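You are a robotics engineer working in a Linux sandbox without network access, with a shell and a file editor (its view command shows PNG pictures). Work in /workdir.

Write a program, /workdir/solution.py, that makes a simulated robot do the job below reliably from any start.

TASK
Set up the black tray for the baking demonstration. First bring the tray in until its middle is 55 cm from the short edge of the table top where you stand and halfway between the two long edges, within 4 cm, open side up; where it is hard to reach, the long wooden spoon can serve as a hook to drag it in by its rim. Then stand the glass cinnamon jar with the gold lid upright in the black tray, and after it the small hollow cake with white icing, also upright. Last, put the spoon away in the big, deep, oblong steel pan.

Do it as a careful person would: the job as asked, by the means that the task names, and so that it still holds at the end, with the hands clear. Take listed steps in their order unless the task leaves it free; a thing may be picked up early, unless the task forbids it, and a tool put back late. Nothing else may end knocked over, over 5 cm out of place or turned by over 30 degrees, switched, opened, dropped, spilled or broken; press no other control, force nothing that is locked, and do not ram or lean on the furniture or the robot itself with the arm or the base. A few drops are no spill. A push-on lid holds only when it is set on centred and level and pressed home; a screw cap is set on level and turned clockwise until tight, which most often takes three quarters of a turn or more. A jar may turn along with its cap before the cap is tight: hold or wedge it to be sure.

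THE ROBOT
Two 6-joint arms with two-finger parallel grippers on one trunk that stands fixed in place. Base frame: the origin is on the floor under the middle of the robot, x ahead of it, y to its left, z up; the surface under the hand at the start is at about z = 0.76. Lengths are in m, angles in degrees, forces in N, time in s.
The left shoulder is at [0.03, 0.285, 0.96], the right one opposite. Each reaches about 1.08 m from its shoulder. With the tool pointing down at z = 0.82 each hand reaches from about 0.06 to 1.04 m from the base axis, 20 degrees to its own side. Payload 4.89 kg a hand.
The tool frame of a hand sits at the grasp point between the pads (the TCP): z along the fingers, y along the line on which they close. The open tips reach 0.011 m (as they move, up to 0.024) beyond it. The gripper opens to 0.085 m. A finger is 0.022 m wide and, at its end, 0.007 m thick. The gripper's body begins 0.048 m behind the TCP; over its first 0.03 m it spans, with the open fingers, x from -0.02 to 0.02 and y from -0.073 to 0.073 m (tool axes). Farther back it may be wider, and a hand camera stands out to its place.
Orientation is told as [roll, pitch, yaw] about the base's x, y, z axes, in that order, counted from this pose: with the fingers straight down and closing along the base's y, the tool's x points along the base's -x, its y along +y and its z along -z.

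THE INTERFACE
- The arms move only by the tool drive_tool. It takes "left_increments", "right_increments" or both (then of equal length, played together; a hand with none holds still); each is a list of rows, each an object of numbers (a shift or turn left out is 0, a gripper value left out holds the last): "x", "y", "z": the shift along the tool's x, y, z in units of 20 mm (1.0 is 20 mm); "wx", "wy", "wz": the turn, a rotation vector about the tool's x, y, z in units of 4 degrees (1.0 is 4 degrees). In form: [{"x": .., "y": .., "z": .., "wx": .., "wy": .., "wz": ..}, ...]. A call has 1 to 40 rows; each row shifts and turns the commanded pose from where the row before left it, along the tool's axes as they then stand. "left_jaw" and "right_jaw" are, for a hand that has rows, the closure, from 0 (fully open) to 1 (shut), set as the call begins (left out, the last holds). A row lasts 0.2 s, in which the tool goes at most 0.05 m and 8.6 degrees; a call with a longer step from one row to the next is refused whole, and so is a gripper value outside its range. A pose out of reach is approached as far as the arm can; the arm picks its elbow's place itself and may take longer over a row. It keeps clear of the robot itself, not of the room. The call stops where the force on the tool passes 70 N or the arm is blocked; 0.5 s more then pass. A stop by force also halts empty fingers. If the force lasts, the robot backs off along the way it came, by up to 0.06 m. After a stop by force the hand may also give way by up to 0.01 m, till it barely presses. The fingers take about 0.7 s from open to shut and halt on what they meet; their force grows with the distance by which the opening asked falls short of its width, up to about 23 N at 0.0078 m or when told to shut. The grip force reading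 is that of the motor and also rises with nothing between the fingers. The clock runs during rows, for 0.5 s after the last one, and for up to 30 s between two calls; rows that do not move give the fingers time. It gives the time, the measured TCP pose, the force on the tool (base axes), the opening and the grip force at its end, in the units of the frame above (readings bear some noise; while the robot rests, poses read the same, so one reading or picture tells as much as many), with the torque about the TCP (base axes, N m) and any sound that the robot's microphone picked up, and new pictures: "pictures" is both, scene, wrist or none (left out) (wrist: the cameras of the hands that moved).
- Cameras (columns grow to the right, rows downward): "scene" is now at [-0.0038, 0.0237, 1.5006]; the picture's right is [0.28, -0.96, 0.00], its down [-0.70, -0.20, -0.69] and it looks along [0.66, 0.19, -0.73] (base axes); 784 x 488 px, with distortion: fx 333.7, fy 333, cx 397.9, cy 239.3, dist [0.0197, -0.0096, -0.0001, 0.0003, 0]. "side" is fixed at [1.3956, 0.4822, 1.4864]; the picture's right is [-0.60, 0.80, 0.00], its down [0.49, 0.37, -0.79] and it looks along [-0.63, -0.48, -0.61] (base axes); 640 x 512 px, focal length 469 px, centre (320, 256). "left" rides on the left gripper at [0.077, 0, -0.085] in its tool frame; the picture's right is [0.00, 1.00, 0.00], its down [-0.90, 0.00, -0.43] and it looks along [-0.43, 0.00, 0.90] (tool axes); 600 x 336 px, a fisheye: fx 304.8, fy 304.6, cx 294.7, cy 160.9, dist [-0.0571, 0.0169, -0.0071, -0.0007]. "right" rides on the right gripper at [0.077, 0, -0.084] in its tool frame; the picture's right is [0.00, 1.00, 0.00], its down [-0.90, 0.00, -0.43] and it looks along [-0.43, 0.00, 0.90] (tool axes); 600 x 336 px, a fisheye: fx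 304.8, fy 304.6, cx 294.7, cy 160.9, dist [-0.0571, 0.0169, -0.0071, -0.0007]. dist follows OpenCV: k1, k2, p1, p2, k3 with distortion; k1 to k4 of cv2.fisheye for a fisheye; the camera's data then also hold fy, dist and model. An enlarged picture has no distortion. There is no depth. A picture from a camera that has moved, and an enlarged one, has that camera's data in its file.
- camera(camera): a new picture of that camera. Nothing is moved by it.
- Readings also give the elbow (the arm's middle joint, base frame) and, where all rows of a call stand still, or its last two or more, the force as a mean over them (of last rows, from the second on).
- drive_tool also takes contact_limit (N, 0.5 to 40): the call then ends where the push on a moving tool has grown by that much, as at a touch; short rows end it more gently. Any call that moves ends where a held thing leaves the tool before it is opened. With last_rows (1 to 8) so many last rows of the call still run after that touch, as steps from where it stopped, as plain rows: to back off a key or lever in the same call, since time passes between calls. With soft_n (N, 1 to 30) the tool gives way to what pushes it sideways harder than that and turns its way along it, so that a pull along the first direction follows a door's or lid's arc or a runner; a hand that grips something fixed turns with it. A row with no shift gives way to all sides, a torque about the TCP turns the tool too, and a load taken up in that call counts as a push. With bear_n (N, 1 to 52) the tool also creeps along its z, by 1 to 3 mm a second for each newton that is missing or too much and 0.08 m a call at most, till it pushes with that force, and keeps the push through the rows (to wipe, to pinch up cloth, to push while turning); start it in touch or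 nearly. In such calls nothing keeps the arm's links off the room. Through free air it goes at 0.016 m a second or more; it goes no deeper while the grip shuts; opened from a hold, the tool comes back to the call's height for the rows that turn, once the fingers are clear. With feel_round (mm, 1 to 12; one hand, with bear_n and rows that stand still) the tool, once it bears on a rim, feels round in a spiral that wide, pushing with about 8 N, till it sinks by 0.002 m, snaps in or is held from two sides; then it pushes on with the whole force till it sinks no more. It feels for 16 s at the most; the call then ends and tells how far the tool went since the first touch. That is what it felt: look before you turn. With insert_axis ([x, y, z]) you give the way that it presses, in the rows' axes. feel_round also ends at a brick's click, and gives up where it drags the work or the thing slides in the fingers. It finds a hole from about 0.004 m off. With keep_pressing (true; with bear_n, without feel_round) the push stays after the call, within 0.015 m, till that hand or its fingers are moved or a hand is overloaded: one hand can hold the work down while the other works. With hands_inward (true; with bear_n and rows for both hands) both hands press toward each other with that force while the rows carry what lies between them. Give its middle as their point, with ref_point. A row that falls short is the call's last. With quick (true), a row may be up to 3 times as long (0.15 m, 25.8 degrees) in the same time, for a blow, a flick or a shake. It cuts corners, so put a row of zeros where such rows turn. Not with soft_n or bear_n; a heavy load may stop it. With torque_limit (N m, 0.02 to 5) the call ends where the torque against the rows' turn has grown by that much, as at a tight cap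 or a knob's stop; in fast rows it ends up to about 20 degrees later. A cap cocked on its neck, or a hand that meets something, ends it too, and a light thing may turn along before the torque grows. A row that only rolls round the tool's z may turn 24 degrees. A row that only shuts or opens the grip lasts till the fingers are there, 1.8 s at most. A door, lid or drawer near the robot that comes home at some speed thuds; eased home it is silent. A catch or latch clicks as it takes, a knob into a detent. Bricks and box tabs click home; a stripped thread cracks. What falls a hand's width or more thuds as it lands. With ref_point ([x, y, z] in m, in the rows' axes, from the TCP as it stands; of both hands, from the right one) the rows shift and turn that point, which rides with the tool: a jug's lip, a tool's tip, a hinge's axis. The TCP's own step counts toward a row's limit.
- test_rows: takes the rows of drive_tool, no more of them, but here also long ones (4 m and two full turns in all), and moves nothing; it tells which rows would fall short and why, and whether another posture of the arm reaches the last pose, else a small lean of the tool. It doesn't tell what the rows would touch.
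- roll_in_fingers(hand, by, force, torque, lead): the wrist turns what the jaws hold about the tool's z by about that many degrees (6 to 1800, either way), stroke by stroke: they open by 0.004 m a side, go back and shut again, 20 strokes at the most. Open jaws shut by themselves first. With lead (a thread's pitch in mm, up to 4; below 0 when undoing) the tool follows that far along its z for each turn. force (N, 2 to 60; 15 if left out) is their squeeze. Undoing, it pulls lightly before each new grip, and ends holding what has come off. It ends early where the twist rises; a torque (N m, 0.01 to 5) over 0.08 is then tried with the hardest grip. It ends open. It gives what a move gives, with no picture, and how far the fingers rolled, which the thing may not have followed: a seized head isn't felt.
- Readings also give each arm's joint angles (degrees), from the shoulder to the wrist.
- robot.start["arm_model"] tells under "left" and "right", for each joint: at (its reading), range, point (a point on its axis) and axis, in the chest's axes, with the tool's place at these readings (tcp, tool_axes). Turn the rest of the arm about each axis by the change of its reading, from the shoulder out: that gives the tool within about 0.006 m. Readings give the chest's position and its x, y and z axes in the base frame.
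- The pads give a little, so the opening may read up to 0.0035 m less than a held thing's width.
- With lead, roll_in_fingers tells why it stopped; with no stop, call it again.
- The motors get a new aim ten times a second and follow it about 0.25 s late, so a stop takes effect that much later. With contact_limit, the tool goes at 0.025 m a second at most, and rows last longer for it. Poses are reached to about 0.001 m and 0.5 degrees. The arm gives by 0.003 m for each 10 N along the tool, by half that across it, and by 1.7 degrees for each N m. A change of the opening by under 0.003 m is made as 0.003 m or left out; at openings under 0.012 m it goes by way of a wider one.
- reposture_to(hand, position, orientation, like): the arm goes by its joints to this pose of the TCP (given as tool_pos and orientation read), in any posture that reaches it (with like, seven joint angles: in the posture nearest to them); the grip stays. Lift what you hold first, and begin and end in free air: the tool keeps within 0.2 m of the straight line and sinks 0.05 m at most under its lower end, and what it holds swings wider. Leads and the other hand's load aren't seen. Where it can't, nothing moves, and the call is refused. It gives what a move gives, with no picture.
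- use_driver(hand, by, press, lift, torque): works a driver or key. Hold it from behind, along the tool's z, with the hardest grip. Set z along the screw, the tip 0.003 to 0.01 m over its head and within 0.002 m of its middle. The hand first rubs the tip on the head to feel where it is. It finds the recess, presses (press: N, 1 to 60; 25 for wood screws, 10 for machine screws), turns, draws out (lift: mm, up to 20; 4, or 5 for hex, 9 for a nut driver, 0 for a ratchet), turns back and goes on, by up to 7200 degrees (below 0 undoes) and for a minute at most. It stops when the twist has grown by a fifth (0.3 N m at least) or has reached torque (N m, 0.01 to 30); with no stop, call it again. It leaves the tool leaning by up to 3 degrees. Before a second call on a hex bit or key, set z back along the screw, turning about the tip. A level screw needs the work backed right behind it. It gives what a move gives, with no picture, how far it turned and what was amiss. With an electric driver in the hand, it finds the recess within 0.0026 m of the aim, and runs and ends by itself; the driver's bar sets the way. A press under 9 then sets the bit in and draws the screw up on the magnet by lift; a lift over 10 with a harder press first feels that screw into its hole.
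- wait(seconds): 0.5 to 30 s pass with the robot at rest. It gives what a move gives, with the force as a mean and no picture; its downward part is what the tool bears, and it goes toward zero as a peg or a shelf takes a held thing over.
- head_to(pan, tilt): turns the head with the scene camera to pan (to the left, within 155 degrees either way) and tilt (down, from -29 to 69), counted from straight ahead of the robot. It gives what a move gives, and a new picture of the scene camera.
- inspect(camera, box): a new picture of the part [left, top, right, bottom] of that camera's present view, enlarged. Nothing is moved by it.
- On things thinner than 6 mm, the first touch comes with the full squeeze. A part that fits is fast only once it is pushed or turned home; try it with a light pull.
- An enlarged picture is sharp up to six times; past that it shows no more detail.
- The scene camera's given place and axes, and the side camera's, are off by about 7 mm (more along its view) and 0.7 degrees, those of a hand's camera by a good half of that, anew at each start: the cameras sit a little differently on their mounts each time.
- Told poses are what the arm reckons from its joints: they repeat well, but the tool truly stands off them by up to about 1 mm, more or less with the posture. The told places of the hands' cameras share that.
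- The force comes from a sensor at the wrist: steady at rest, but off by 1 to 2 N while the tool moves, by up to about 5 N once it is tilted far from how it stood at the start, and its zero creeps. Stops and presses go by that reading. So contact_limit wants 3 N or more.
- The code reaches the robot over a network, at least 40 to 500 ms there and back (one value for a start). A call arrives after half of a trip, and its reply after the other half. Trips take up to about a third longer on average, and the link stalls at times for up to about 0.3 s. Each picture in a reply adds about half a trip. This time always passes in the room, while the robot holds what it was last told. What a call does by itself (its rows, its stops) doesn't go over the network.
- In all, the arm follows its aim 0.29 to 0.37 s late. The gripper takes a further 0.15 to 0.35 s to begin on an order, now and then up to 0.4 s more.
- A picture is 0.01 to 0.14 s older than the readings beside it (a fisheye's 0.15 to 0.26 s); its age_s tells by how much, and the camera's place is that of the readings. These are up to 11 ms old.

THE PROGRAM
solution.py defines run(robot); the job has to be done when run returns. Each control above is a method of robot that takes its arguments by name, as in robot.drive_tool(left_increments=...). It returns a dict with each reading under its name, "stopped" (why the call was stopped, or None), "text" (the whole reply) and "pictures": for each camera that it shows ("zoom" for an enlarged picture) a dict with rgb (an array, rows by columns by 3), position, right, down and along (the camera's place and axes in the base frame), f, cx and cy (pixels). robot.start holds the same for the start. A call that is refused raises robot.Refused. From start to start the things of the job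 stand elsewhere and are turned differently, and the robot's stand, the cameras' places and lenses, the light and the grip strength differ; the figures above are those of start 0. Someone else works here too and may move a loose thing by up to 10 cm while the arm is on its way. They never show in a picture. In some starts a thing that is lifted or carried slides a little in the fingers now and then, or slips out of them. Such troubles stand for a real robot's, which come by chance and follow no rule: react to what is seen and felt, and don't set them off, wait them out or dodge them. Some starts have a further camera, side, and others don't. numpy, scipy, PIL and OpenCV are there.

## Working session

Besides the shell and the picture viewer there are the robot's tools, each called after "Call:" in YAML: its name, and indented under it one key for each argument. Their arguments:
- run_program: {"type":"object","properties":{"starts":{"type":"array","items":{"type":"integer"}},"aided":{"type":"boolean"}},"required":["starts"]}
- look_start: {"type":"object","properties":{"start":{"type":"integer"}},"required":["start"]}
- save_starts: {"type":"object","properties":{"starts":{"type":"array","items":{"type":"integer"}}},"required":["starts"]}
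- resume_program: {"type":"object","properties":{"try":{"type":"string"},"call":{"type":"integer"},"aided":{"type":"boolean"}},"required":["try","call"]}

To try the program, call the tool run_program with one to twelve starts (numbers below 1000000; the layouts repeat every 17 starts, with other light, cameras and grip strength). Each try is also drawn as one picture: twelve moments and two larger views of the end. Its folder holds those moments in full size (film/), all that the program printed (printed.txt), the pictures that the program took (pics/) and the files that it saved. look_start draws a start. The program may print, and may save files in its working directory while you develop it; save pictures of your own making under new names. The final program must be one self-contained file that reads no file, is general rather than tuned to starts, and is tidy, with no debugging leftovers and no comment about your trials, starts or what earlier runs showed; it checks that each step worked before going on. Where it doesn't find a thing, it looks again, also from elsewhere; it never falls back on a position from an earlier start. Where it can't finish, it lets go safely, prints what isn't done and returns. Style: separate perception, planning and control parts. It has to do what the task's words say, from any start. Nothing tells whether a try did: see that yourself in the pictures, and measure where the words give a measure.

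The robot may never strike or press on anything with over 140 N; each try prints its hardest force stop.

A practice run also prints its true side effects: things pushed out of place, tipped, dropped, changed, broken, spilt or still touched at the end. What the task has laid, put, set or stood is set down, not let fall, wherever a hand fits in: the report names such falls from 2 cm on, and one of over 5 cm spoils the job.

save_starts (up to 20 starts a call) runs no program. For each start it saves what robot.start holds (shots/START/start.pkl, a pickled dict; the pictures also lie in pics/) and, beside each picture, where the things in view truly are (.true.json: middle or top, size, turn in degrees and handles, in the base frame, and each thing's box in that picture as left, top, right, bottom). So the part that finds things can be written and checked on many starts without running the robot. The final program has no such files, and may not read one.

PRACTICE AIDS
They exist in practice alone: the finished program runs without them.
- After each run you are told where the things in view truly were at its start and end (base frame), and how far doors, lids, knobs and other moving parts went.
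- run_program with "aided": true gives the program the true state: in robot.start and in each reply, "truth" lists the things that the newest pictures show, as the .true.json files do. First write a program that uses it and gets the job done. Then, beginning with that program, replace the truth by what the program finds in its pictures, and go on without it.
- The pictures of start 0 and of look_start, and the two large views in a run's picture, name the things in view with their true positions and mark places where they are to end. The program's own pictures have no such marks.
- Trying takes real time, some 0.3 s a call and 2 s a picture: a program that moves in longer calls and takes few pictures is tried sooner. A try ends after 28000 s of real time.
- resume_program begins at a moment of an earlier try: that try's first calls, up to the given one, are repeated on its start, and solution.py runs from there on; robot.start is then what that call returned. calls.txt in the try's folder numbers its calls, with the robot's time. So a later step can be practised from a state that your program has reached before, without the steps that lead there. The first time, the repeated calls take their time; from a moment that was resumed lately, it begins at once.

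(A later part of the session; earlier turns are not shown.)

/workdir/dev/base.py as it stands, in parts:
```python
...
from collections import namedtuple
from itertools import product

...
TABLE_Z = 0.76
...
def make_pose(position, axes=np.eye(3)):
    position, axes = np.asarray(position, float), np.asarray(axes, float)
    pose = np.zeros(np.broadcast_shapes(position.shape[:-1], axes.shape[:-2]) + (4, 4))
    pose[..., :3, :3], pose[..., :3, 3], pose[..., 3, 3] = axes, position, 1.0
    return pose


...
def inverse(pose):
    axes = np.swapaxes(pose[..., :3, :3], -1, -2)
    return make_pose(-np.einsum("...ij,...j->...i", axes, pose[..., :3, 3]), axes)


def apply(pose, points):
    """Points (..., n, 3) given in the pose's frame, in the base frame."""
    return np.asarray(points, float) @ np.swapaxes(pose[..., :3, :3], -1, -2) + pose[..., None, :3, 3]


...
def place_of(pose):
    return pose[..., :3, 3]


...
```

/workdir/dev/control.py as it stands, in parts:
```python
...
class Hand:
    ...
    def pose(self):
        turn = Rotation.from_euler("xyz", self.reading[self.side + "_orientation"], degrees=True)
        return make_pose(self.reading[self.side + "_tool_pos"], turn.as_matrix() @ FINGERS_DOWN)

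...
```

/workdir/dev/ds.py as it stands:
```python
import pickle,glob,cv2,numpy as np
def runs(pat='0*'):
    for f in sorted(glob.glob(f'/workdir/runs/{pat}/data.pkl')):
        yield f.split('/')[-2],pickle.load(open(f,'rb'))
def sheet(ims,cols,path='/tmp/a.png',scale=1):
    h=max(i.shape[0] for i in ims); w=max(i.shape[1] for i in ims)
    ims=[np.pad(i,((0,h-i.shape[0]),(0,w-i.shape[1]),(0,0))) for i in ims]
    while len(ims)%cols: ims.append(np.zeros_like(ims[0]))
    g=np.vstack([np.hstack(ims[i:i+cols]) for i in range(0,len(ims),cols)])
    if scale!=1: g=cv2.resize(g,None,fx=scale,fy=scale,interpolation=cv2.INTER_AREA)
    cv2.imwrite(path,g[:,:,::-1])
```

```bash
cd /workdir && cat > /tmp/v1.py <<'E'
import sys; sys.path.insert(0,'/workdir/dev')
from ds import *
for n,d in runs('008_start24'):
    print(n,[ (i,x['tag'],x['cam']) for i,x in enumerate(d['data'])])
    p=d['data'][2]['pic']; print({k:v for k,v in p.items() if k!='rgb'})
    p=d['data'][0]['pic']; print({k:v for k,v in p.items() if k!='rgb'})
    print(d['data'][0]['truth'].keys())
    for k,v in d['data'][0]['truth'].items(): print(v)
    sheet([x['pic']['rgb'] for x in d['data'][:2]],2,'/tmp/a.png')
    sheet([x['pic']['rgb'] for x in d['data'][2:11]],3,'/tmp/b.png')
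E
python /tmp/v1.py
```

```text
008_start24 [(0, 'head0', 'scene'), (1, 'head1', 'scene'), (2, 'survey', 'left'), (3, 'survey', 'left'), (4, 'survey', 'left'), (5, 'survey', 'right'), (6, 'survey', 'right'), (7, 'survey', 'right'), (8, 'view tray', 'left'), (9, 'pre tray', 'left'), (10, 'near tray', 'left'), (11, 'grip tray', 'left'), (12, 'dragged tray', 'left'), (13, 'view tray', 'left'), (14, 'pre jar', 'left'), (15, 'near jar', 'left'), (16, 'at jar', 'left'), (17, 'grip jar', 'left'), (18, 'lifted jar', 'left'), (19, 'over jar', 'left'), (20, 'over jar', 'scene'), (21, 'down jar', 'left'), (22, 'placed jar', 'left'), (23, 'pre cake', 'right'), (24, 'near cake', 'right'), (25, 'at cake', 'right'), (26, 'grip cake', 'right'), (27, 'lifted cake', 'right'), (28, 'over cake', 'right'), (29, 'over cake', 'scene'), (30, 'down cake', 'right'), (31, 'placed cake', 'right'), (32, 'view pan', 'left'), (33, 'view spoon', 'left'), (34, 'pre spoon', 'left'), (35, 'near spoon', 'left'), (36, 'at spoon', 'left'), (37, 'grip spoon', 'left'), (38, 'lifted spoon', 'left'), (39, 'over spoon', 'left'), (40, 'over spoon', 'scene'), (41, 'down spoon', 'left'), (42, 'placed spoon', 'left'), (43, 'end', 'scene'), (44, 'view tray', 'left')]
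{'position': array([0.5332, 0.2027, 1.1183]), 'right': array([0.9651, 0.2622, 0.0016]), 'down': array([ 0.2614, -0.9615, -0.0842]), 'along': array([-0.0205,  0.0817, -0.9965]), 'f': 304.8, 'cx': 294.7, 'cy': 160.9, 'fy': 304.6, 'dist': array([-0.0571,  0.0169, -0.0071, -0.0007]), 'model': 'fisheye', 'age_s': 0.179}
{'position': array([-0.0037, -0.    ,  1.4959]), 'right': array([-4.e-04, -1.e+00,  0.e+00]), 'down': array([-7.653e-01,  3.000e-04, -6.436e-01]), 'along': array([ 6.436e-01, -3.000e-04, -7.653e-01]), 'f': 369.8, 'cx': 397.9, 'cy': 239.3, 'fy': 369.0, 'dist': array([ 0.0197, -0.0096, -0.0001,  0.0003,  0.    ]), 'model': 'radial', 'age_s': 0.053}
dict_keys(['black tray', 'skirted table top', 'sealed cinnamon jar', 'mini iced cake', 'wooden spoon', 'deep steel pan', 'lidded tub lid', 'lidded tub'])
{'name': 'black tray', 'centre': [1.086, 0.218, 0.791], 'size': [0.3, 0.22, 0.06], 'yaw': 44.0, 'tilt': 0, 'foot_top_z': [0.761, 0.821]}
{'name': 'skirted table top', 'top': [1.145, 0.2, 0.76], 'size': [1.74, 0.6], 'yaw': 180.0}
{'name': 'sealed cinnamon jar', 'centre': [0.645, -0.086, 0.807], 'size': [0.064, 0.064, 0.095], 'yaw': 43.0, 'tilt': 0, 'foot_top_z': [0.76, 0.855]}
{'name': 'mini iced cake', 'centre': [1.023, -0.079, 0.802], 'size': [0.06, 0.057, 0.085], 'yaw': -40.0, 'tilt': 0, 'foot_top_z': [0.76, 0.845]}
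{'name': 'wooden spoon', 'centre': [0.578, 0.35, 0.768], 'size': [0.299, 0.048, 0.016], 'yaw': -90.0, 'tilt': 0, 'foot_top_z': [0.76, 0.776], 'handles': [[0.578, 0.409, 0.766]]}
{'name': 'deep steel pan', 'centre': [0.4, 0.07, 0.814], 'size': [0.259, 0.194, 0.1], 'yaw': -90.0, 'tilt': 0, 'foot_top_z': [0.764, 0.864]}
{'name': 'lidded tub lid', 'centre': [0.485, 0.45, 0.824], 'size': [0.13, 0.13, 0.01], 'yaw': -175.0, 'tilt': 0, 'foot_top_z': [0.819, 0.829]}
{'name': 'lidded tub', 'centre': [0.485, 0.45, 0.793], 'size': [0.122, 0.122, 0.065], 'yaw': -175.0, 'tilt': 0, 'foot_top_z': [0.76, 0.825]}
```

View /tmp/a.png

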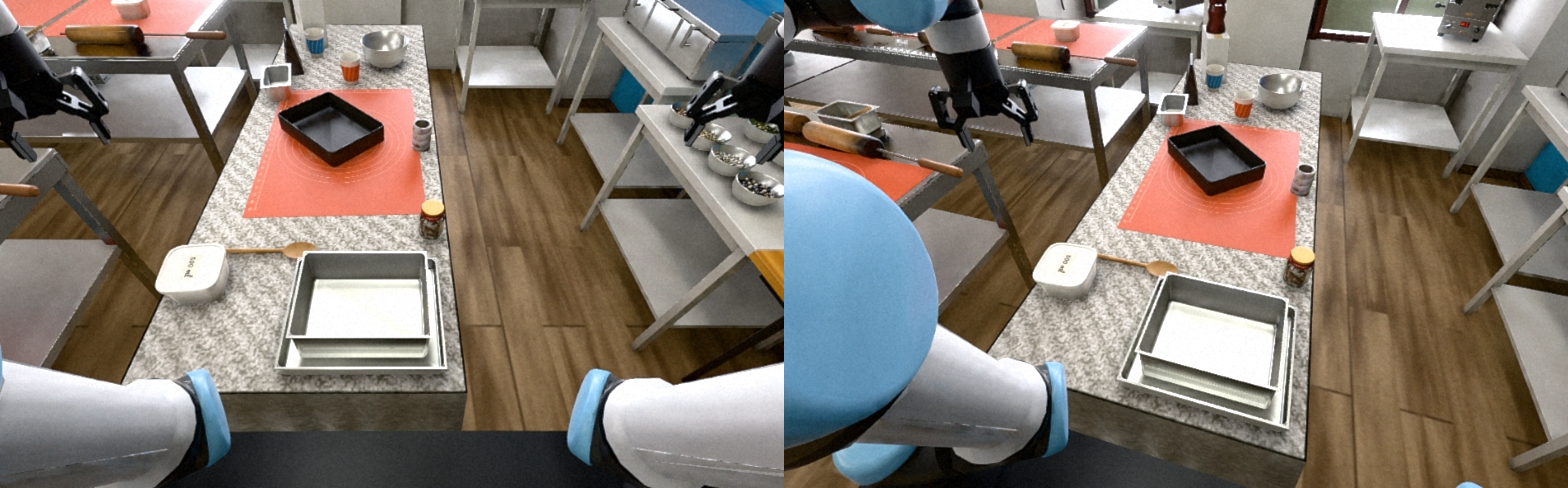

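View /tmp/b.png

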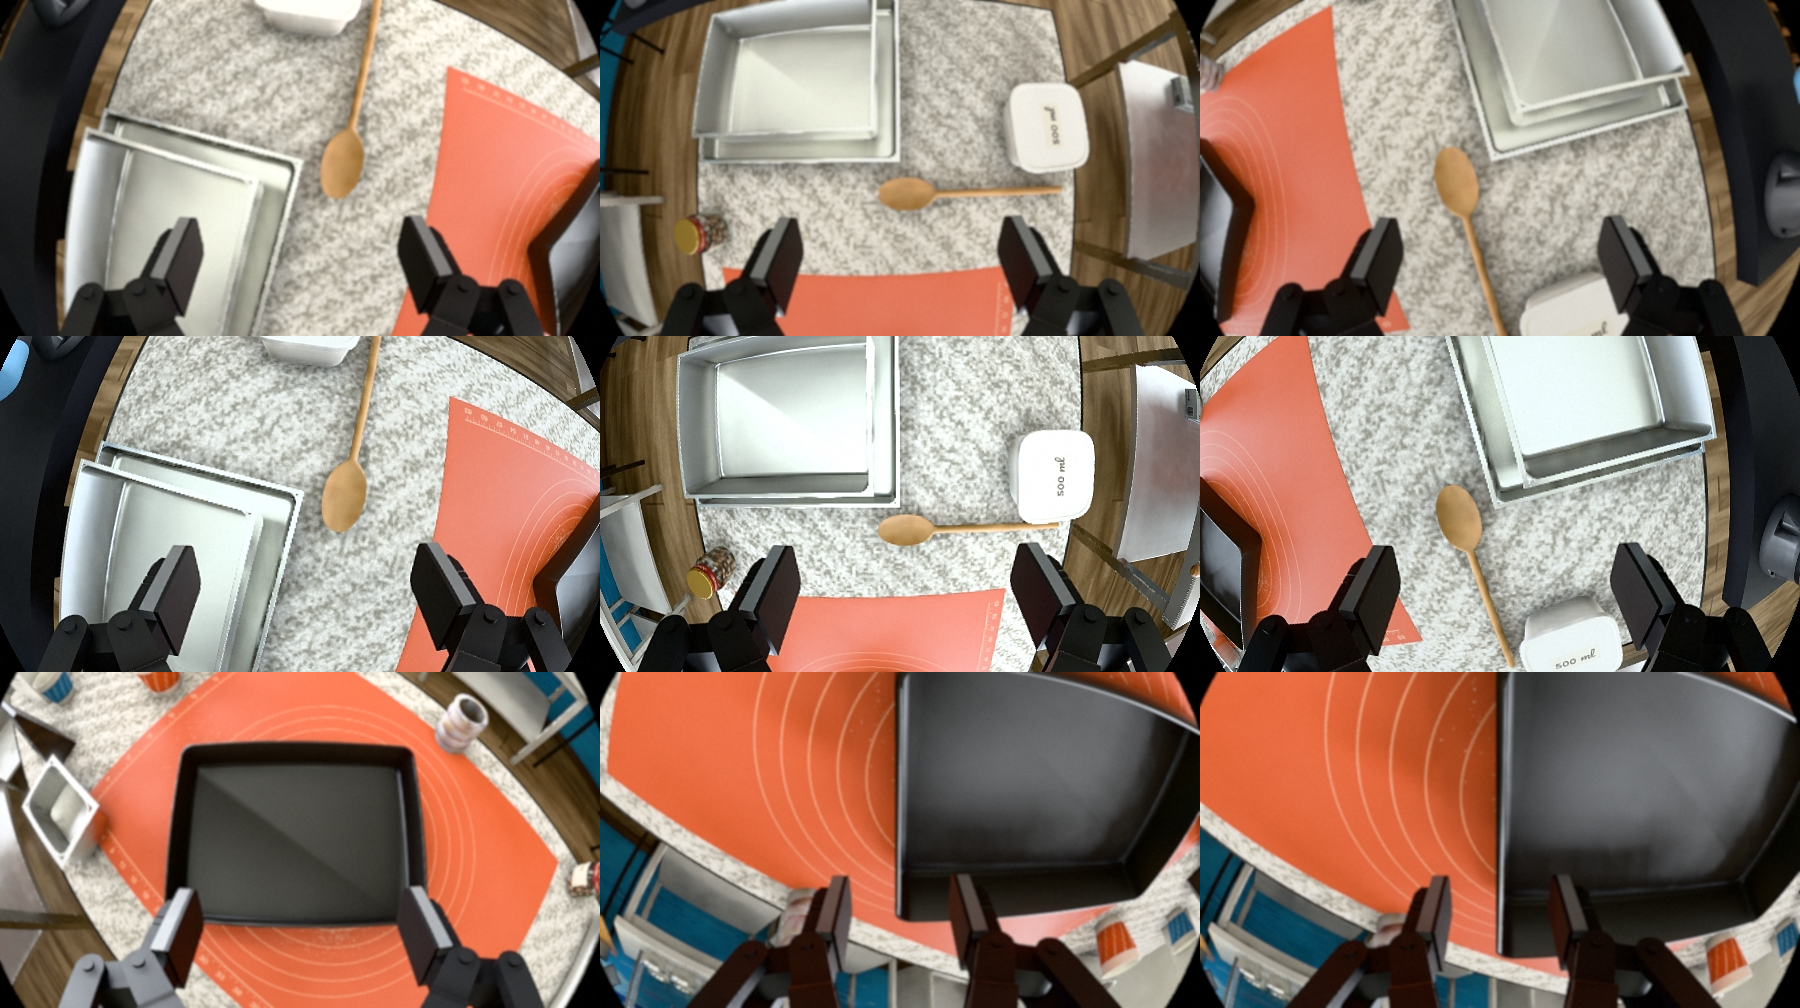

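```bash
cd /workdir && cat > /tmp/v1.py <<'E'
import sys; sys.path.insert(0,'/workdir/dev')
from ds import *
for n,d in runs('008_start24'):
    D=[x for x in d['data'] if x['cam']!='scene']
    sheet([x['pic']['rgb'] for x in D[9:24]],3,'/tmp/a.png')
    sheet([x['pic']['rgb'] for x in D[24:39]],3,'/tmp/b.png')
E
python /tmp/v1.py
```

```text
(no output)
```

View /tmp/a.png

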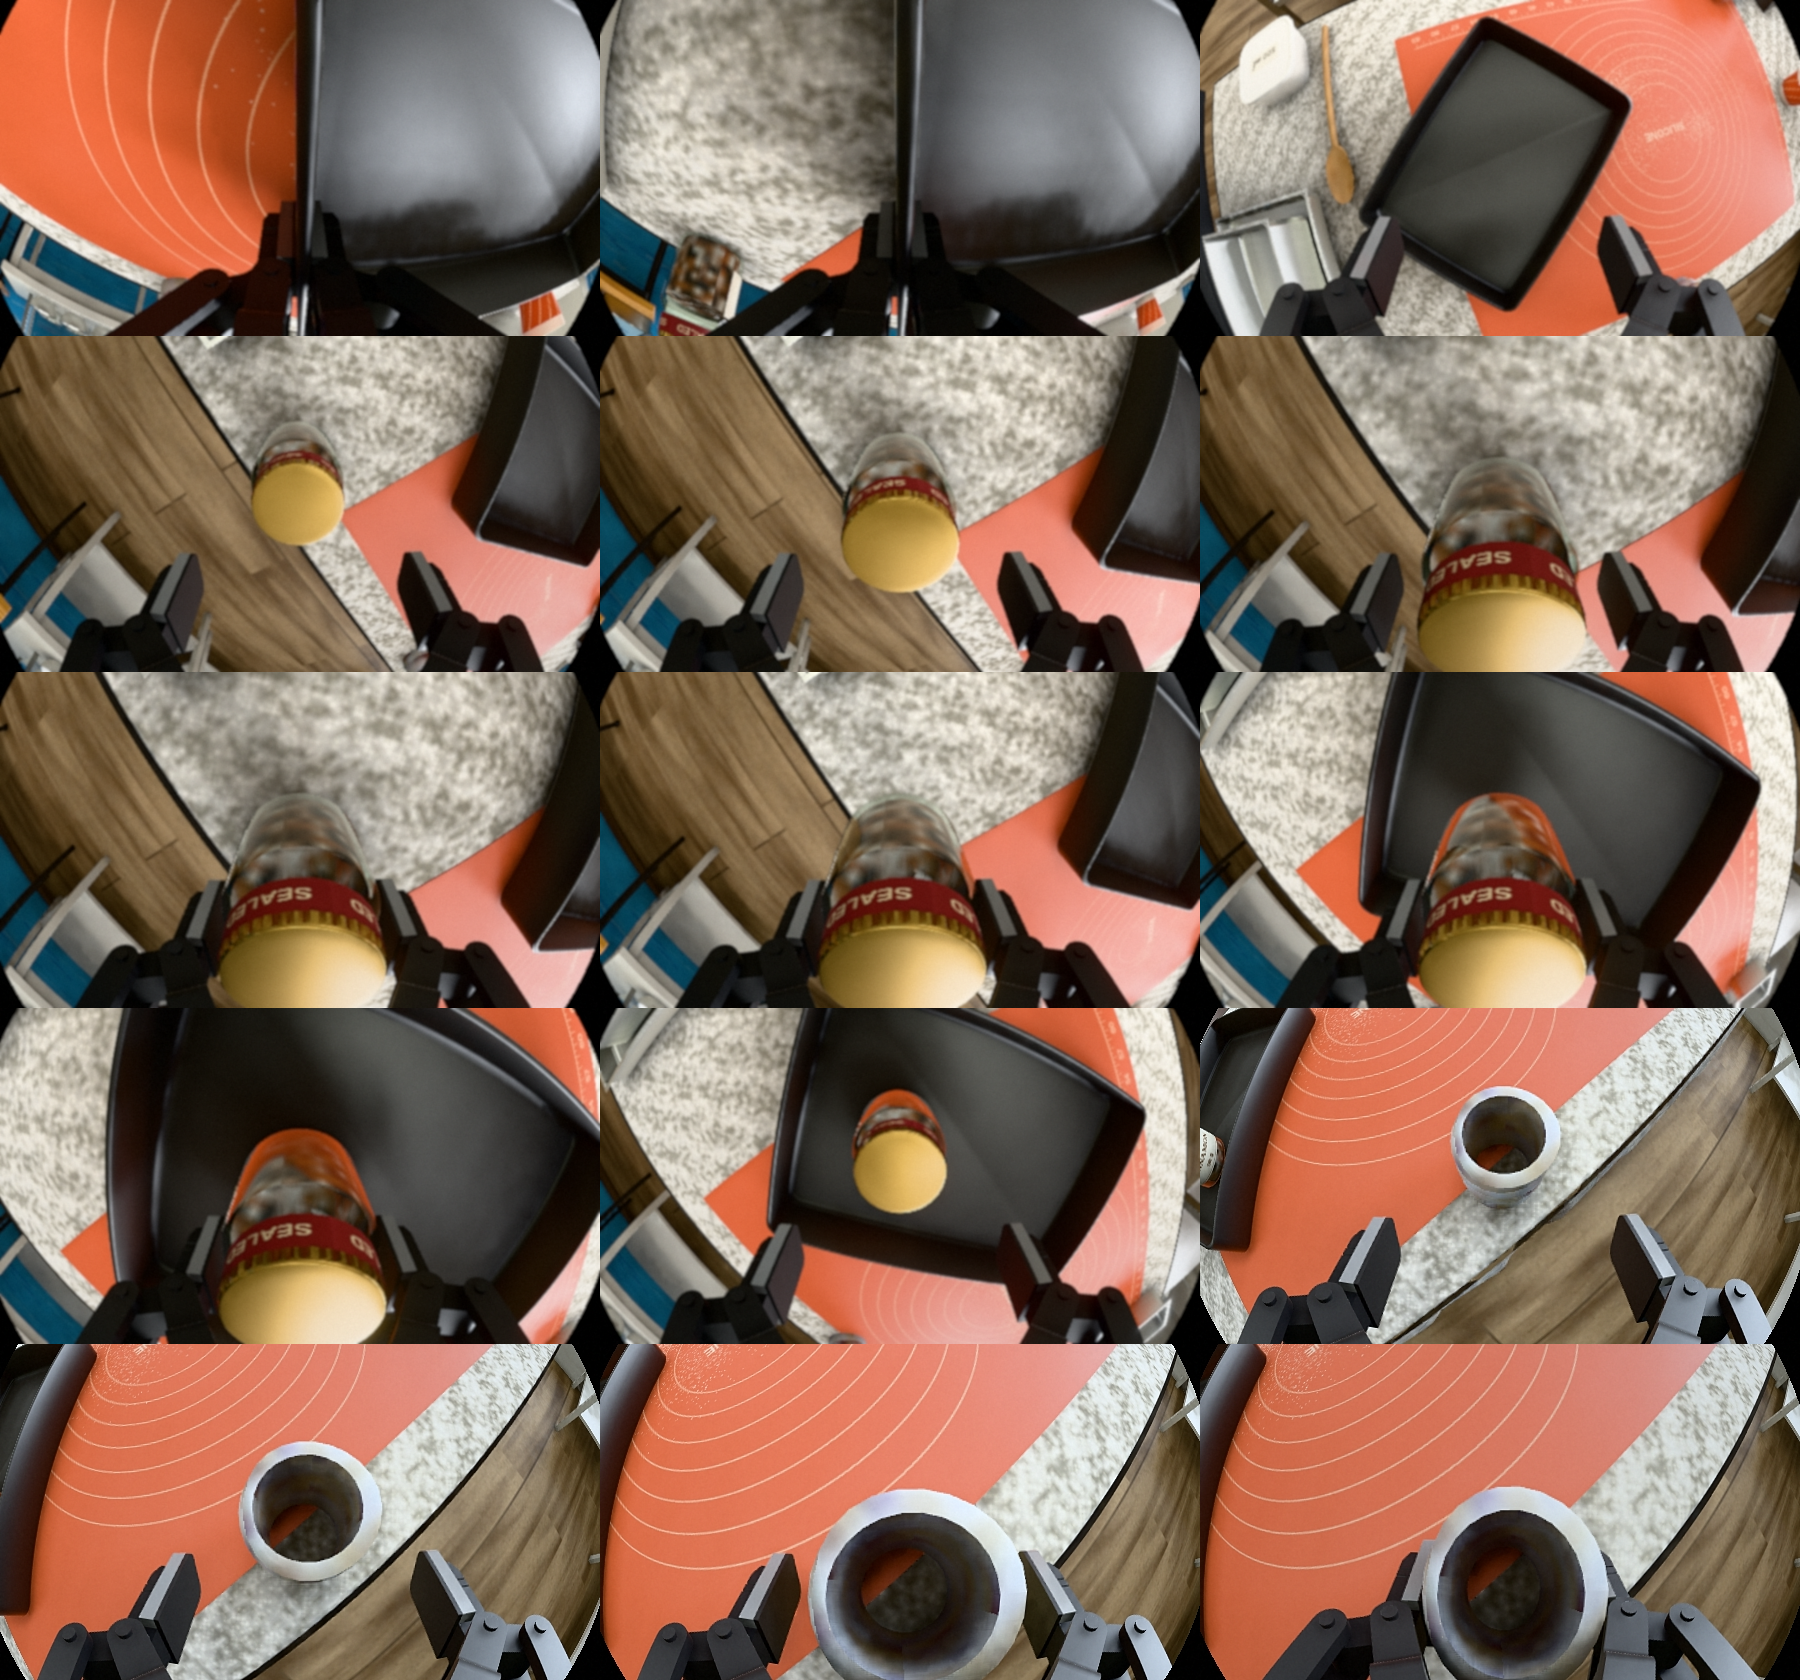

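View /tmp/b.png

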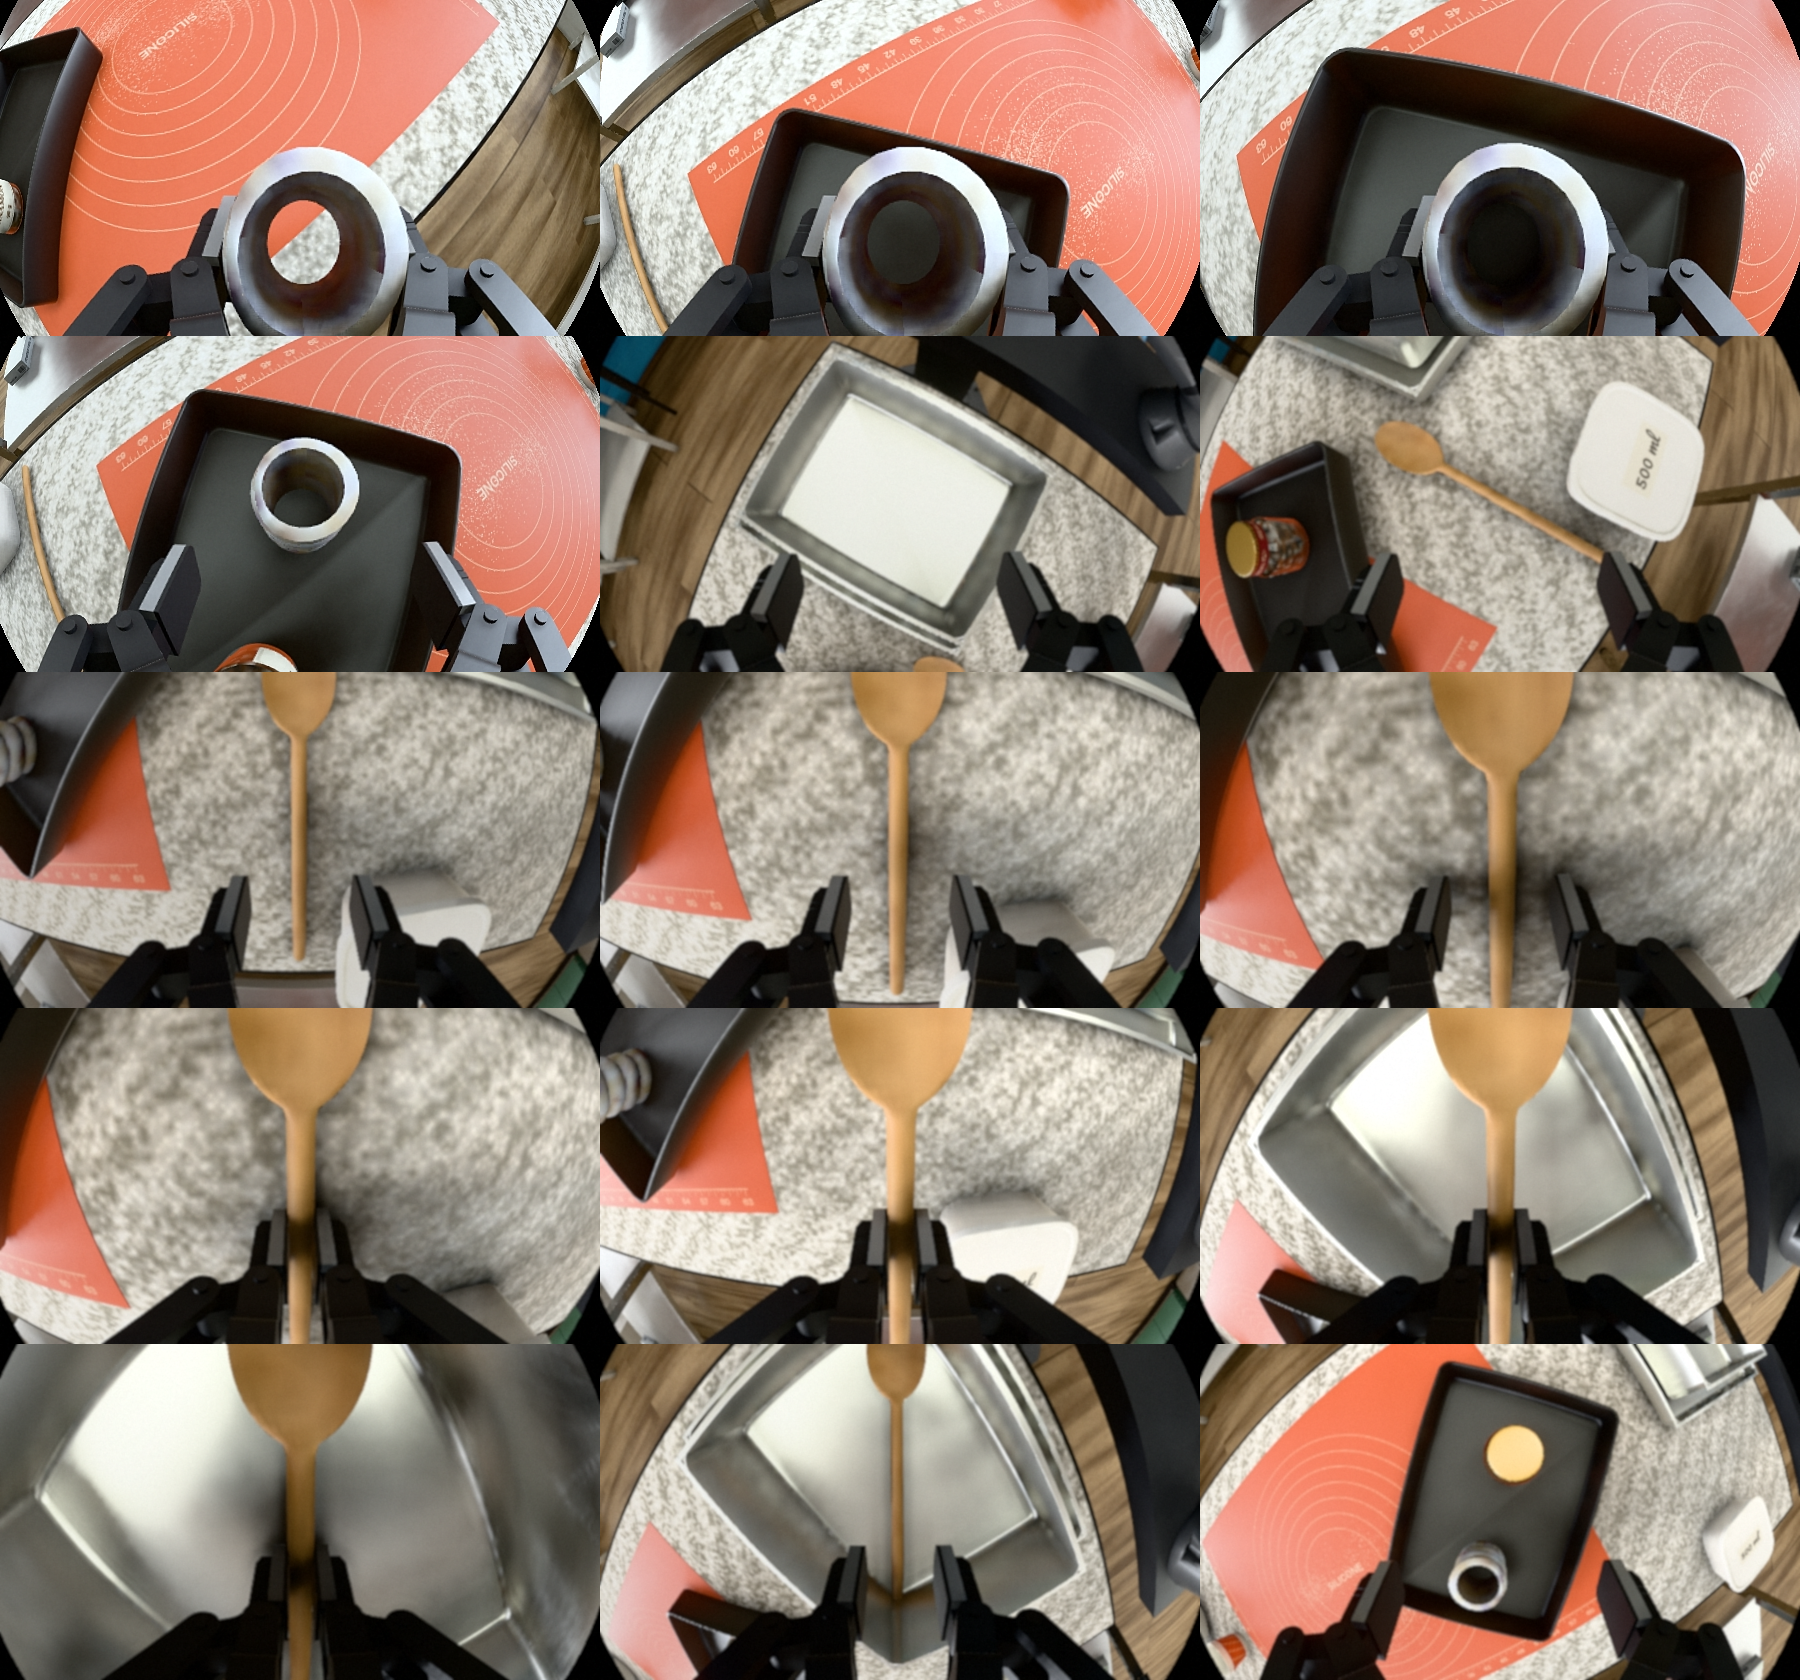

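```bash
cd /workdir && cat > dev/p1.py <<'E'


# ======================================================================================
# Perception
# ======================================================================================

class Picture:
    """A picture and its camera: turns points in the room into pixels, and pixels into rays."""

    def __init__(self, shot, mount=np.eye(4)):
        axes = Rotation.from_matrix(np.column_stack([shot["right"], shot["down"], shot["along"]])).as_matrix()
        self.told_pose = make_pose(shot["position"], axes)
        self.pose = self.told_pose @ mount
        self.rgb = np.asarray(shot["rgb"], np.float32)
        self.focal = np.array([shot["f"], shot.get("fy", shot["f"])])
        self.centre = np.array([shot["cx"], shot["cy"]])
        k = shot.get("dist", np.zeros(5))
        if shot.get("model") == "fisheye":
            self.angles = a = np.linspace(0, np.radians(66), 200)
            self.radii = a * (1 + k[0] * a ** 2 + k[1] * a ** 4 + k[2] * a ** 6 + k[3] * a ** 8)
        else:
            self.angles = np.linspace(0, np.radians(58), 200)
            r = np.tan(self.angles)
            self.radii = r * (1 + k[0] * r ** 2 + k[1] * r ** 4 + k[4] * r ** 6)
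        self.clear = np.ones(self.rgb.shape[:2], np.float32)

    def pixels(self, points):
        local = (points - place_of(self.pose)) @ self.pose[:3, :3]
        off_axis = np.hypot(local[..., 0], local[..., 1]) + 1e-9
        radius = np.interp(np.arctan2(off_axis, local[..., 2]), self.angles, self.radii, right=9.0)
        return local[..., :2] * (radius / off_axis)[..., None] * self.focal + self.centre

    def rays(self, pixels):
        """Unit rays in the camera's own axes."""
        xy = (pixels - self.centre) / self.focal
        radius = np.linalg.norm(xy, axis=-1, keepdims=True) + 1e-9
        angle = np.interp(radius, self.radii, self.angles)
        return np.concatenate([xy / radius * np.sin(angle), np.cos(angle)], -1)

    def sample(self, image, points):
        """The image's values where the points show; zero outside the picture."""
        pixels = self.pixels(points).astype(np.float32)
        rows = pixels.reshape(-1, pixels.shape[-2], 2)
        values = [cv2.remap(image, part, None, cv2.INTER_LINEAR) for part in np.split(rows, range(30000, len(rows), 30000))]
        return np.concatenate(values).reshape(pixels.shape[:-1] + image.shape[2:])
E
cat > dev/h.py <<'E'
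import sys,pickle,glob,time
sys.path.insert(0,'/workdir/dev')
from ds import *
def load_code(*parts):
    g={}
    src=''.join(open(f'/workdir/dev/{p}.py').read() for p in parts)
    open('/tmp/_code.py','w').write(src)
    exec(compile(src,'/tmp/_code.py','exec'),g); return g
NAMES={'black tray':'tray','sealed cinnamon jar':'jar','mini iced cake':'cake','wooden spoon':'spoon','deep steel pan':'pan','lidded tub':'tub'}
LONG={v:k for k,v in NAMES.items()}
np.set_printoptions(suppress=True,precision=4,linewidth=200)
E
cat > /tmp/t1.py <<'E'
import sys; sys.path.insert(0,'/workdir/dev')
from h import *
globals().update(load_code('base','p1','planning'))
# finger overlays
ims=[]
for n,d in runs('008_start24'):
    for i in (3,9,11,17,26):
        x=d['data'][i]; P=Picture(x['pic']); pose,op=x['hands'][x['cam']]
        im=x['pic']['rgb'].copy(); im=(255*(im/255.)**0.5).astype(np.uint8)
        for s in (-1,1):
            for z in (0.011,0.024,-0.03):
                for xx in (-0.011,0.011):
                    for y in (op/2,op/2+0.007):
                        uv=P.pixels(apply(pose,[[xx,s*y,z]]))[0]; cv2.circle(im,tuple(int(v) for v in uv),2,{0.011:(255,0,0),0.024:(0,255,0),-0.03:(0,0,255)}[z],-1)
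        ims.append(im[150:]); print(op, (inverse(pose)@P.pose)[:3,3])
sheet(ims,2,scale=1.5)
# table colour per picture
for n,d in runs('0*'):
    out=[]
    for x in d['data']:
        if x['tag'] in('head0','survey') or x['tag'].startswith('view'):
            P=Picture(x['pic']); u,v=np.meshgrid(np.linspace(0.02,0.28,20),np.linspace(0.06,0.17,10))
            c=P.sample(P.rgb,apply(d['table'],np.stack([u,v,0*u],-1))).reshape(-1,3); c=c[c.min(1)>20]
            if len(c)>100: m=np.median(c,0); out.append(f"{x['cam'][0]}:{m[1]:.0f},{m[0]/m[1]:.2f},{m[2]/m[1]:.2f}")
    print(n,*out)
E
python /tmp/t1.py
```

```text
0.0852 [ 0.0773  0.0002 -0.0847]
0.044 [ 0.0776 -0.0003 -0.0851]
0.004 [ 0.077  -0.0002 -0.0848]
0.064 [ 0.0774 -0.0001 -0.0849]
0.0508 [ 0.0769 -0.0005 -0.0845]
004_start1 s:159,1.08,0.88 l:150,1.06,0.88 l:140,1.06,0.87 l:150,1.06,0.88 r:170,1.07,0.87 r:158,1.07,0.87 r:161,1.07,0.87 l:108,1.06,0.88 l:143,1.06,0.88 l:154,1.06,0.88 l:149,1.06,0.88
004_start3 s:176,1.07,0.92 l:169,1.04,0.93 l:168,1.04,0.93 l:172,1.04,0.93 r:185,1.06,0.91 r:201,1.06,0.91 r:186,1.06,0.91 l:173,1.04,0.92 l:184,1.04,0.93 l:179,1.03,0.93
004_start5 s:156,1.10,0.94 l:201,1.04,0.96 l:190,1.03,0.97 l:180,1.03,0.96 r:180,1.03,0.96 r:182,1.03,0.96 r:180,1.02,0.96 r:190,1.03,0.97 r:201,1.03,0.96 r:211,1.03,0.96 r:179,1.02,0.97
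008_start24 s:196,1.03,0.95 l:195,1.02,0.93 l:185,1.02,0.93 l:178,1.03,0.93 r:211,0.98,0.96 r:226,0.98,0.97 r:208,0.97,0.97 l:184,1.02,0.93 l:174,1.03,0.93 l:187,1.03,0.93 l:193,1.02,0.93
008_start25 s:168,1.12,0.89 l:154,1.10,0.89 l:167,1.10,0.89 l:163,1.10,0.88 r:183,1.14,0.86 r:191,1.13,0.86 r:174,1.13,0.86 r:191,1.13,0.87 r:171,1.13,0.86 r:164,1.14,0.86
008_start27 s:182,1.05,0.93 l:216,1.05,0.95 l:214,1.05,0.95 l:220,1.04,0.95 r:210,1.03,0.96 r:251,1.01,0.97 r:220,1.02,0.97 r:231,1.02,0.97 l:212,1.06,0.95 r:221,1.02,0.97
008_start29 s:173,1.04,0.98 l:220,1.08,0.92 l:234,1.07,0.91 l:237,1.06,0.92 r:195,1.06,0.95 r:224,1.06,0.95 r:191,1.06,0.95 r:229,1.06,0.96 r:223,1.06,0.95 r:213,1.06,0.96
008_start31 s:193,1.08,0.92 l:206,1.10,0.92 l:197,1.09,0.92 l:175,1.09,0.93 r:224,1.10,0.93 r:215,1.10,0.93 r:208,1.10,0.93 r:226,1.10,0.94 r:205,1.11,0.93 r:181,1.10,0.94
008_start33 s:163,1.03,0.92 l:193,1.00,0.93 l:184,1.01,0.93 l:186,1.00,0.93 r:151,1.07,0.89 r:164,1.07,0.89 r:157,1.07,0.89 l:178,1.00,0.94 l:148,1.00,0.92 r:173,1.07,0.89 l:187,1.01,0.94 l:175,1.00,0.93
```

View /tmp/a.png

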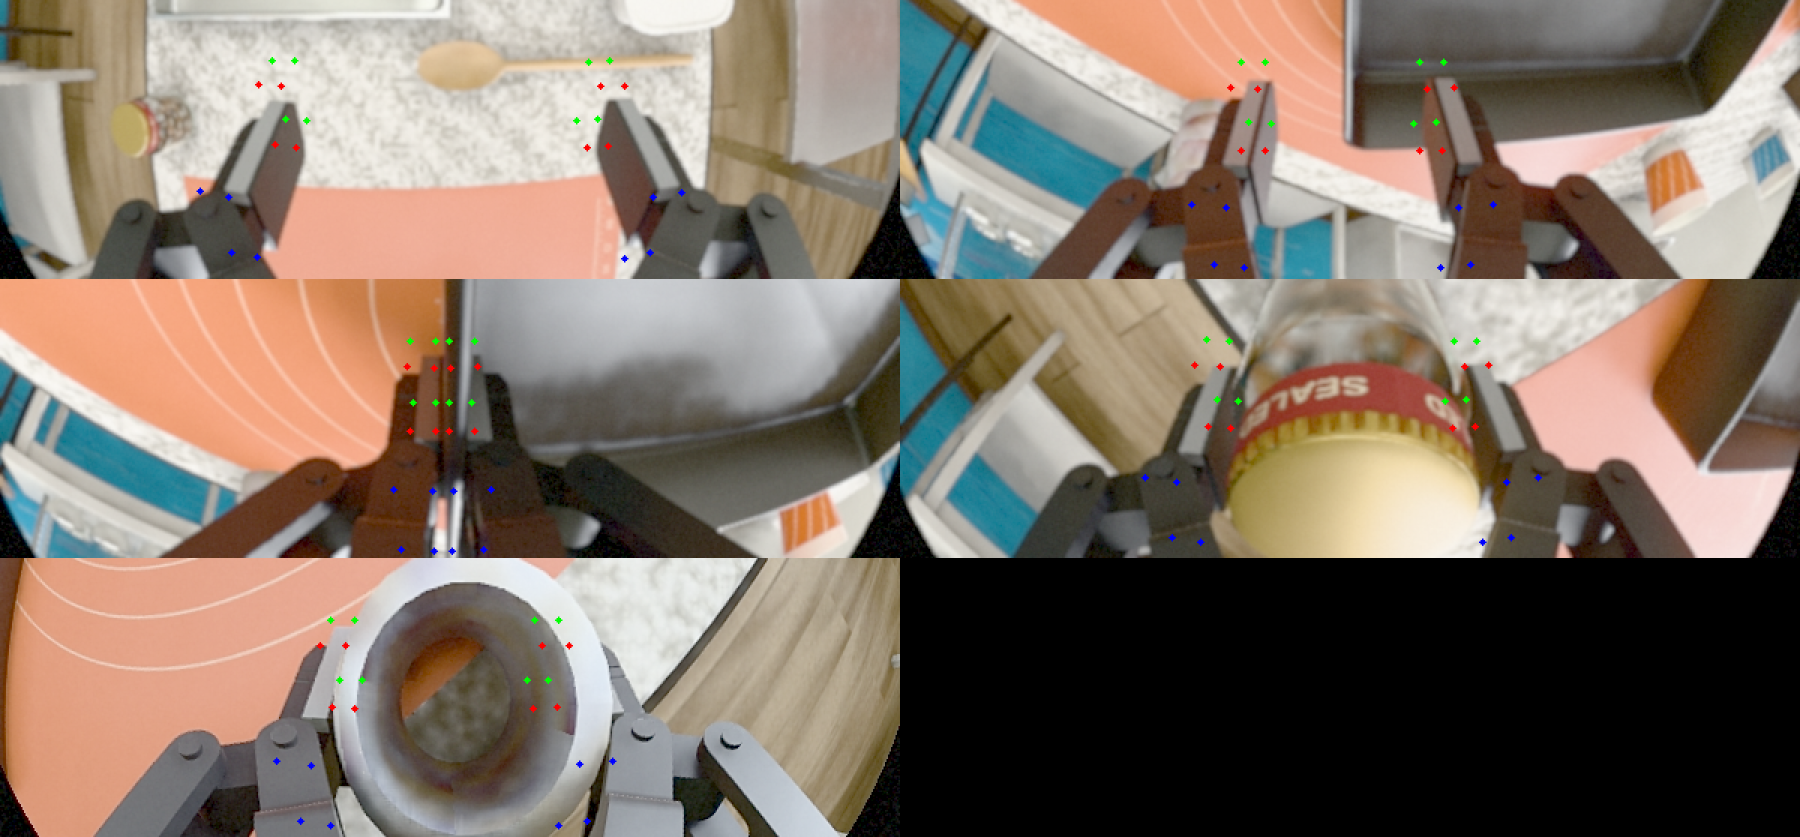

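```bash
cd /workdir && cat >> dev/p1.py <<'E'

    def on_table(self, pixels, mount):
        """Where the pixels' rays meet the table, if the camera sits so on its mount."""
        pose = self.told_pose @ mount
        rays = self.rays(pixels) @ pose[:3, :3].T
        return place_of(pose) + rays * ((TABLE_Z - pose[2, 3]) / rays[:, 2:])

    def hide(self, points):
        """Leaves the area that the points span out of what is looked at."""
        pixels = np.clip(self.pixels(points), -500, 1500).astype(np.int32)
        cv2.fillConvexPoly(self.clear, cv2.convexHull(pixels), 0.0)

    def hide_fingers(self, tool, opening):
        pad = opening / 2
        for side in (-1, 1):
            tip = list(product((-0.016, 0.016), (pad - 0.004, pad + 0.014), (-0.04, 0.022 - pad / 5)))
            links = list(product((-0.02, 0.021), (pad - 0.003, pad + 0.032), (-0.06, -0.021 - pad / 6)))
            links += [(0.021, 0.065, -0.06 + pad / 4)]
            for part in (tip, links):
                self.hide(apply(tool, np.array(part) * (1, side, 1)))


def table_grid(frame, xs, ys, height=0.0):
    """A level grid of points (rows along ys, columns along xs) in a frame."""
    x, y = np.meshgrid(xs, ys)
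    return apply(frame, np.stack([x, y, np.full(x.shape, height)], -1))


def peak_offset(before, at, after):
    """Where a parabola through three evenly spaced values has its top, in steps from the middle one."""
    return 0.5 * (after - before) / np.maximum(2 * at - before - after, 1e-6)


def matching_speckles(first, second, table, step=0.001, patch=16, search=20):
    """Pairs of pixels that show the same spot of the table top in two pictures."""
    points = table_grid(table, np.arange(-0.02, 0.7, step), np.arange(-0.35, 0.35, step))
    views = [p.sample(p.rgb[..., 1].copy(), points) for p in (first, second)]
    views = [view - cv2.GaussianBlur(view, (0, 0), 5) for view in views]
    shared = cv2.erode(first.sample(first.clear, points) * second.sample(second.clear, points), np.ones((41, 41)))
    reach, pairs = patch + search, []
    for row, column in product(*(range(reach, size - reach, 25) for size in shared.shape)):
        if shared[row, column] > 0.99:
            likeness = cv2.matchTemplate(views[1][row - reach:row + reach + 1, column - reach:column + reach + 1],
                                         views[0][row - patch:row + patch + 1, column - patch:column + patch + 1],
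                                         cv2.TM_CCOEFF_NORMED)
            _, best, _, (x, y) = cv2.minMaxLoc(likeness)
            if best > 0.6 and 0 < min(x, y) and max(x, y) < 2 * search:
                shift = (x - search + peak_offset(*likeness[y, x - 1:x + 2]),
                         y - search + peak_offset(*likeness[y - 1:y + 2, x]))
                pairs.append([points[row, column], points[row, column] + step * table[:3, :2] @ shift])
    pairs = np.reshape(pairs, (-1, 2, 3))
    return first.pixels(pairs[:, 0]), second.pixels(pairs[:, 1])


def find_mount(pictures, table):
    """How a hand camera truly sits on its mount: so that its pictures agree on the table's speckles."""
    matches = [(a, b, *matching_speckles(a, b, table)) for a, b in combinations(pictures, 2)]

    def mount(errors):
        return make_pose(0.004 * errors[:3], Rotation.from_rotvec(0.4 * errors[3:], degrees=True).as_matrix())

    def misfit(errors):
        apart = [a.on_table(in_a, mount(errors)) - b.on_table(in_b, mount(errors)) for a, b, in_a, in_b in matches]
        return np.concatenate([np.concatenate(apart)[:, :2].ravel() / 0.001, errors])

    errors = least_squares(misfit, np.zeros(6), loss="soft_l1").x
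    r = least_squares(misfit, errors, loss="cauchy")
    DBG.update(n=[len(m[2]) for m in matches], res=np.median(np.abs(r.fun)), res0=np.median(np.abs(misfit(np.zeros(6)))), x=r.x)
    return mount(r.x)
DBG={}
E
sed -i 's/from itertools import product/from itertools import combinations, product/' dev/base.py
cat > /tmp/t2.py <<'E'
import sys; sys.path.insert(0,'/workdir/dev')
from h import *
G=load_code('base','p1','planning'); globals().update(G)
ims=[]
for n,d in runs('0*'):
    for side in('left','right'):
        Ps=[]
        for x in d['data']:
            if x['tag']=='survey' and x['cam']==side:
                P=Picture(x['pic']); P.hide_fingers(*x['hands'][side]); Ps.append(P)
        t=time.time(); M=find_mount(Ps,d['table'])
        print(n,side,DBG['n'],f"{DBG['res0']:.2f} {DBG['res']:.2f}",DBG['x'][:3]*4,DBG['x'][3:]*.4,f'{time.time()-t:.1f}s')
for n,d in runs('008_start24'):
    for i in (3,9,11,17):
        x=d['data'][i]; P=Picture(x['pic']); P.hide_fingers(*x['hands'][x['cam']]); im=(255*(P.rgb/255)**.5); im[...,1]+=60*(1-P.clear); ims.append(np.clip(im,0,255).astype(np.uint8)[150:])
sheet(ims,2)
E
python /tmp/t2.py
```

```text
004_start1 left [156, 173, 133] 7.26 0.28 [1.2189 1.8934 1.7186] [-0.3907  0.3215  0.3608] 0.5s
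004_start1 right [144, 167, 122] 5.82 0.28 [-1.9676  0.8033  2.2189] [-0.3043 -0.284   0.0827] 0.4s
004_start3 left [150, 166, 149] 1.34 0.34 [-0.0116 -1.0854 -6.1506] [-0.1461  0.17   -0.1298] 0.5s
004_start3 right [148, 53, 128] 9.22 0.31 [-8.5016  3.7701  7.1547] [-0.0543 -0.2108 -0.0402] 0.4s
004_start5 left [153, 161, 139] 2.00 0.42 [ 2.474  -1.1827  0.5628] [-0.2915 -0.1531 -0.1346] 0.4s
004_start5 right [143, 176, 124] 5.43 0.26 [-5.0509 -0.2709  5.4222] [-0.1285  0.061  -0.2215] 0.4s
008_start24 left [164, 150, 141] 2.78 0.20 [-1.3902 -1.7387 -1.6343] [-0.2504 -0.2225  1.2295] 0.4s
008_start24 right [146, 155, 123] 6.03 0.28 [-2.6072  3.027   7.9235] [ 0.0579 -0.3688  0.5095] 0.4s
008_start25 left [143, 167, 143] 2.91 0.20 [ 1.2677  3.9796 -8.3577] [ 0.0929 -0.0624  0.0703] 0.4s
008_start25 right [151, 157, 127] 5.12 0.15 [-3.7862 -2.7462 -1.1092] [-0.0024  0.0809 -0.0436] 0.4s
008_start27 left [154, 169, 142] 6.34 0.32 [ 4.4984  0.0124 -1.8437] [-0.3851  0.0975  0.4699] 0.4s
008_start27 right [147, 152, 120] 1.73 0.20 [ 2.0546  2.8358 -3.4212] [ 0.142  -0.2649 -0.0016] 0.4s
008_start29 left [145, 160, 123] 3.86 0.17 [-0.4614 -1.704   5.2828] [ 0.2624 -0.0814  0.1029] 0.4s
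008_start29 right [157, 153, 124] 4.61 0.24 [-1.618  -1.6321  0.5085] [ 0.1478 -0.1317 -0.7139] 0.4s
008_start31 left [149, 166, 140] 3.66 0.31 [ 0.3551 -0.1621 -0.7081] [-0.4179 -0.3192  0.04  ] 0.4s
008_start31 right [159, 166, 130] 2.24 0.34 [-0.058   0.6112 -4.7548] [ 0.28   -0.1701  0.0117] 0.4s
008_start33 left [151, 175, 145] 3.38 0.19 [ 3.5965  0.4301 -0.9522] [-0.2022 -0.1125  2.1536] 0.4s
008_start33 right [145, 147, 120] 4.26 0.25 [-1.3421 -2.3466  8.8083] [ 0.1914 -0.0456 -0.7941] 0.4s
```

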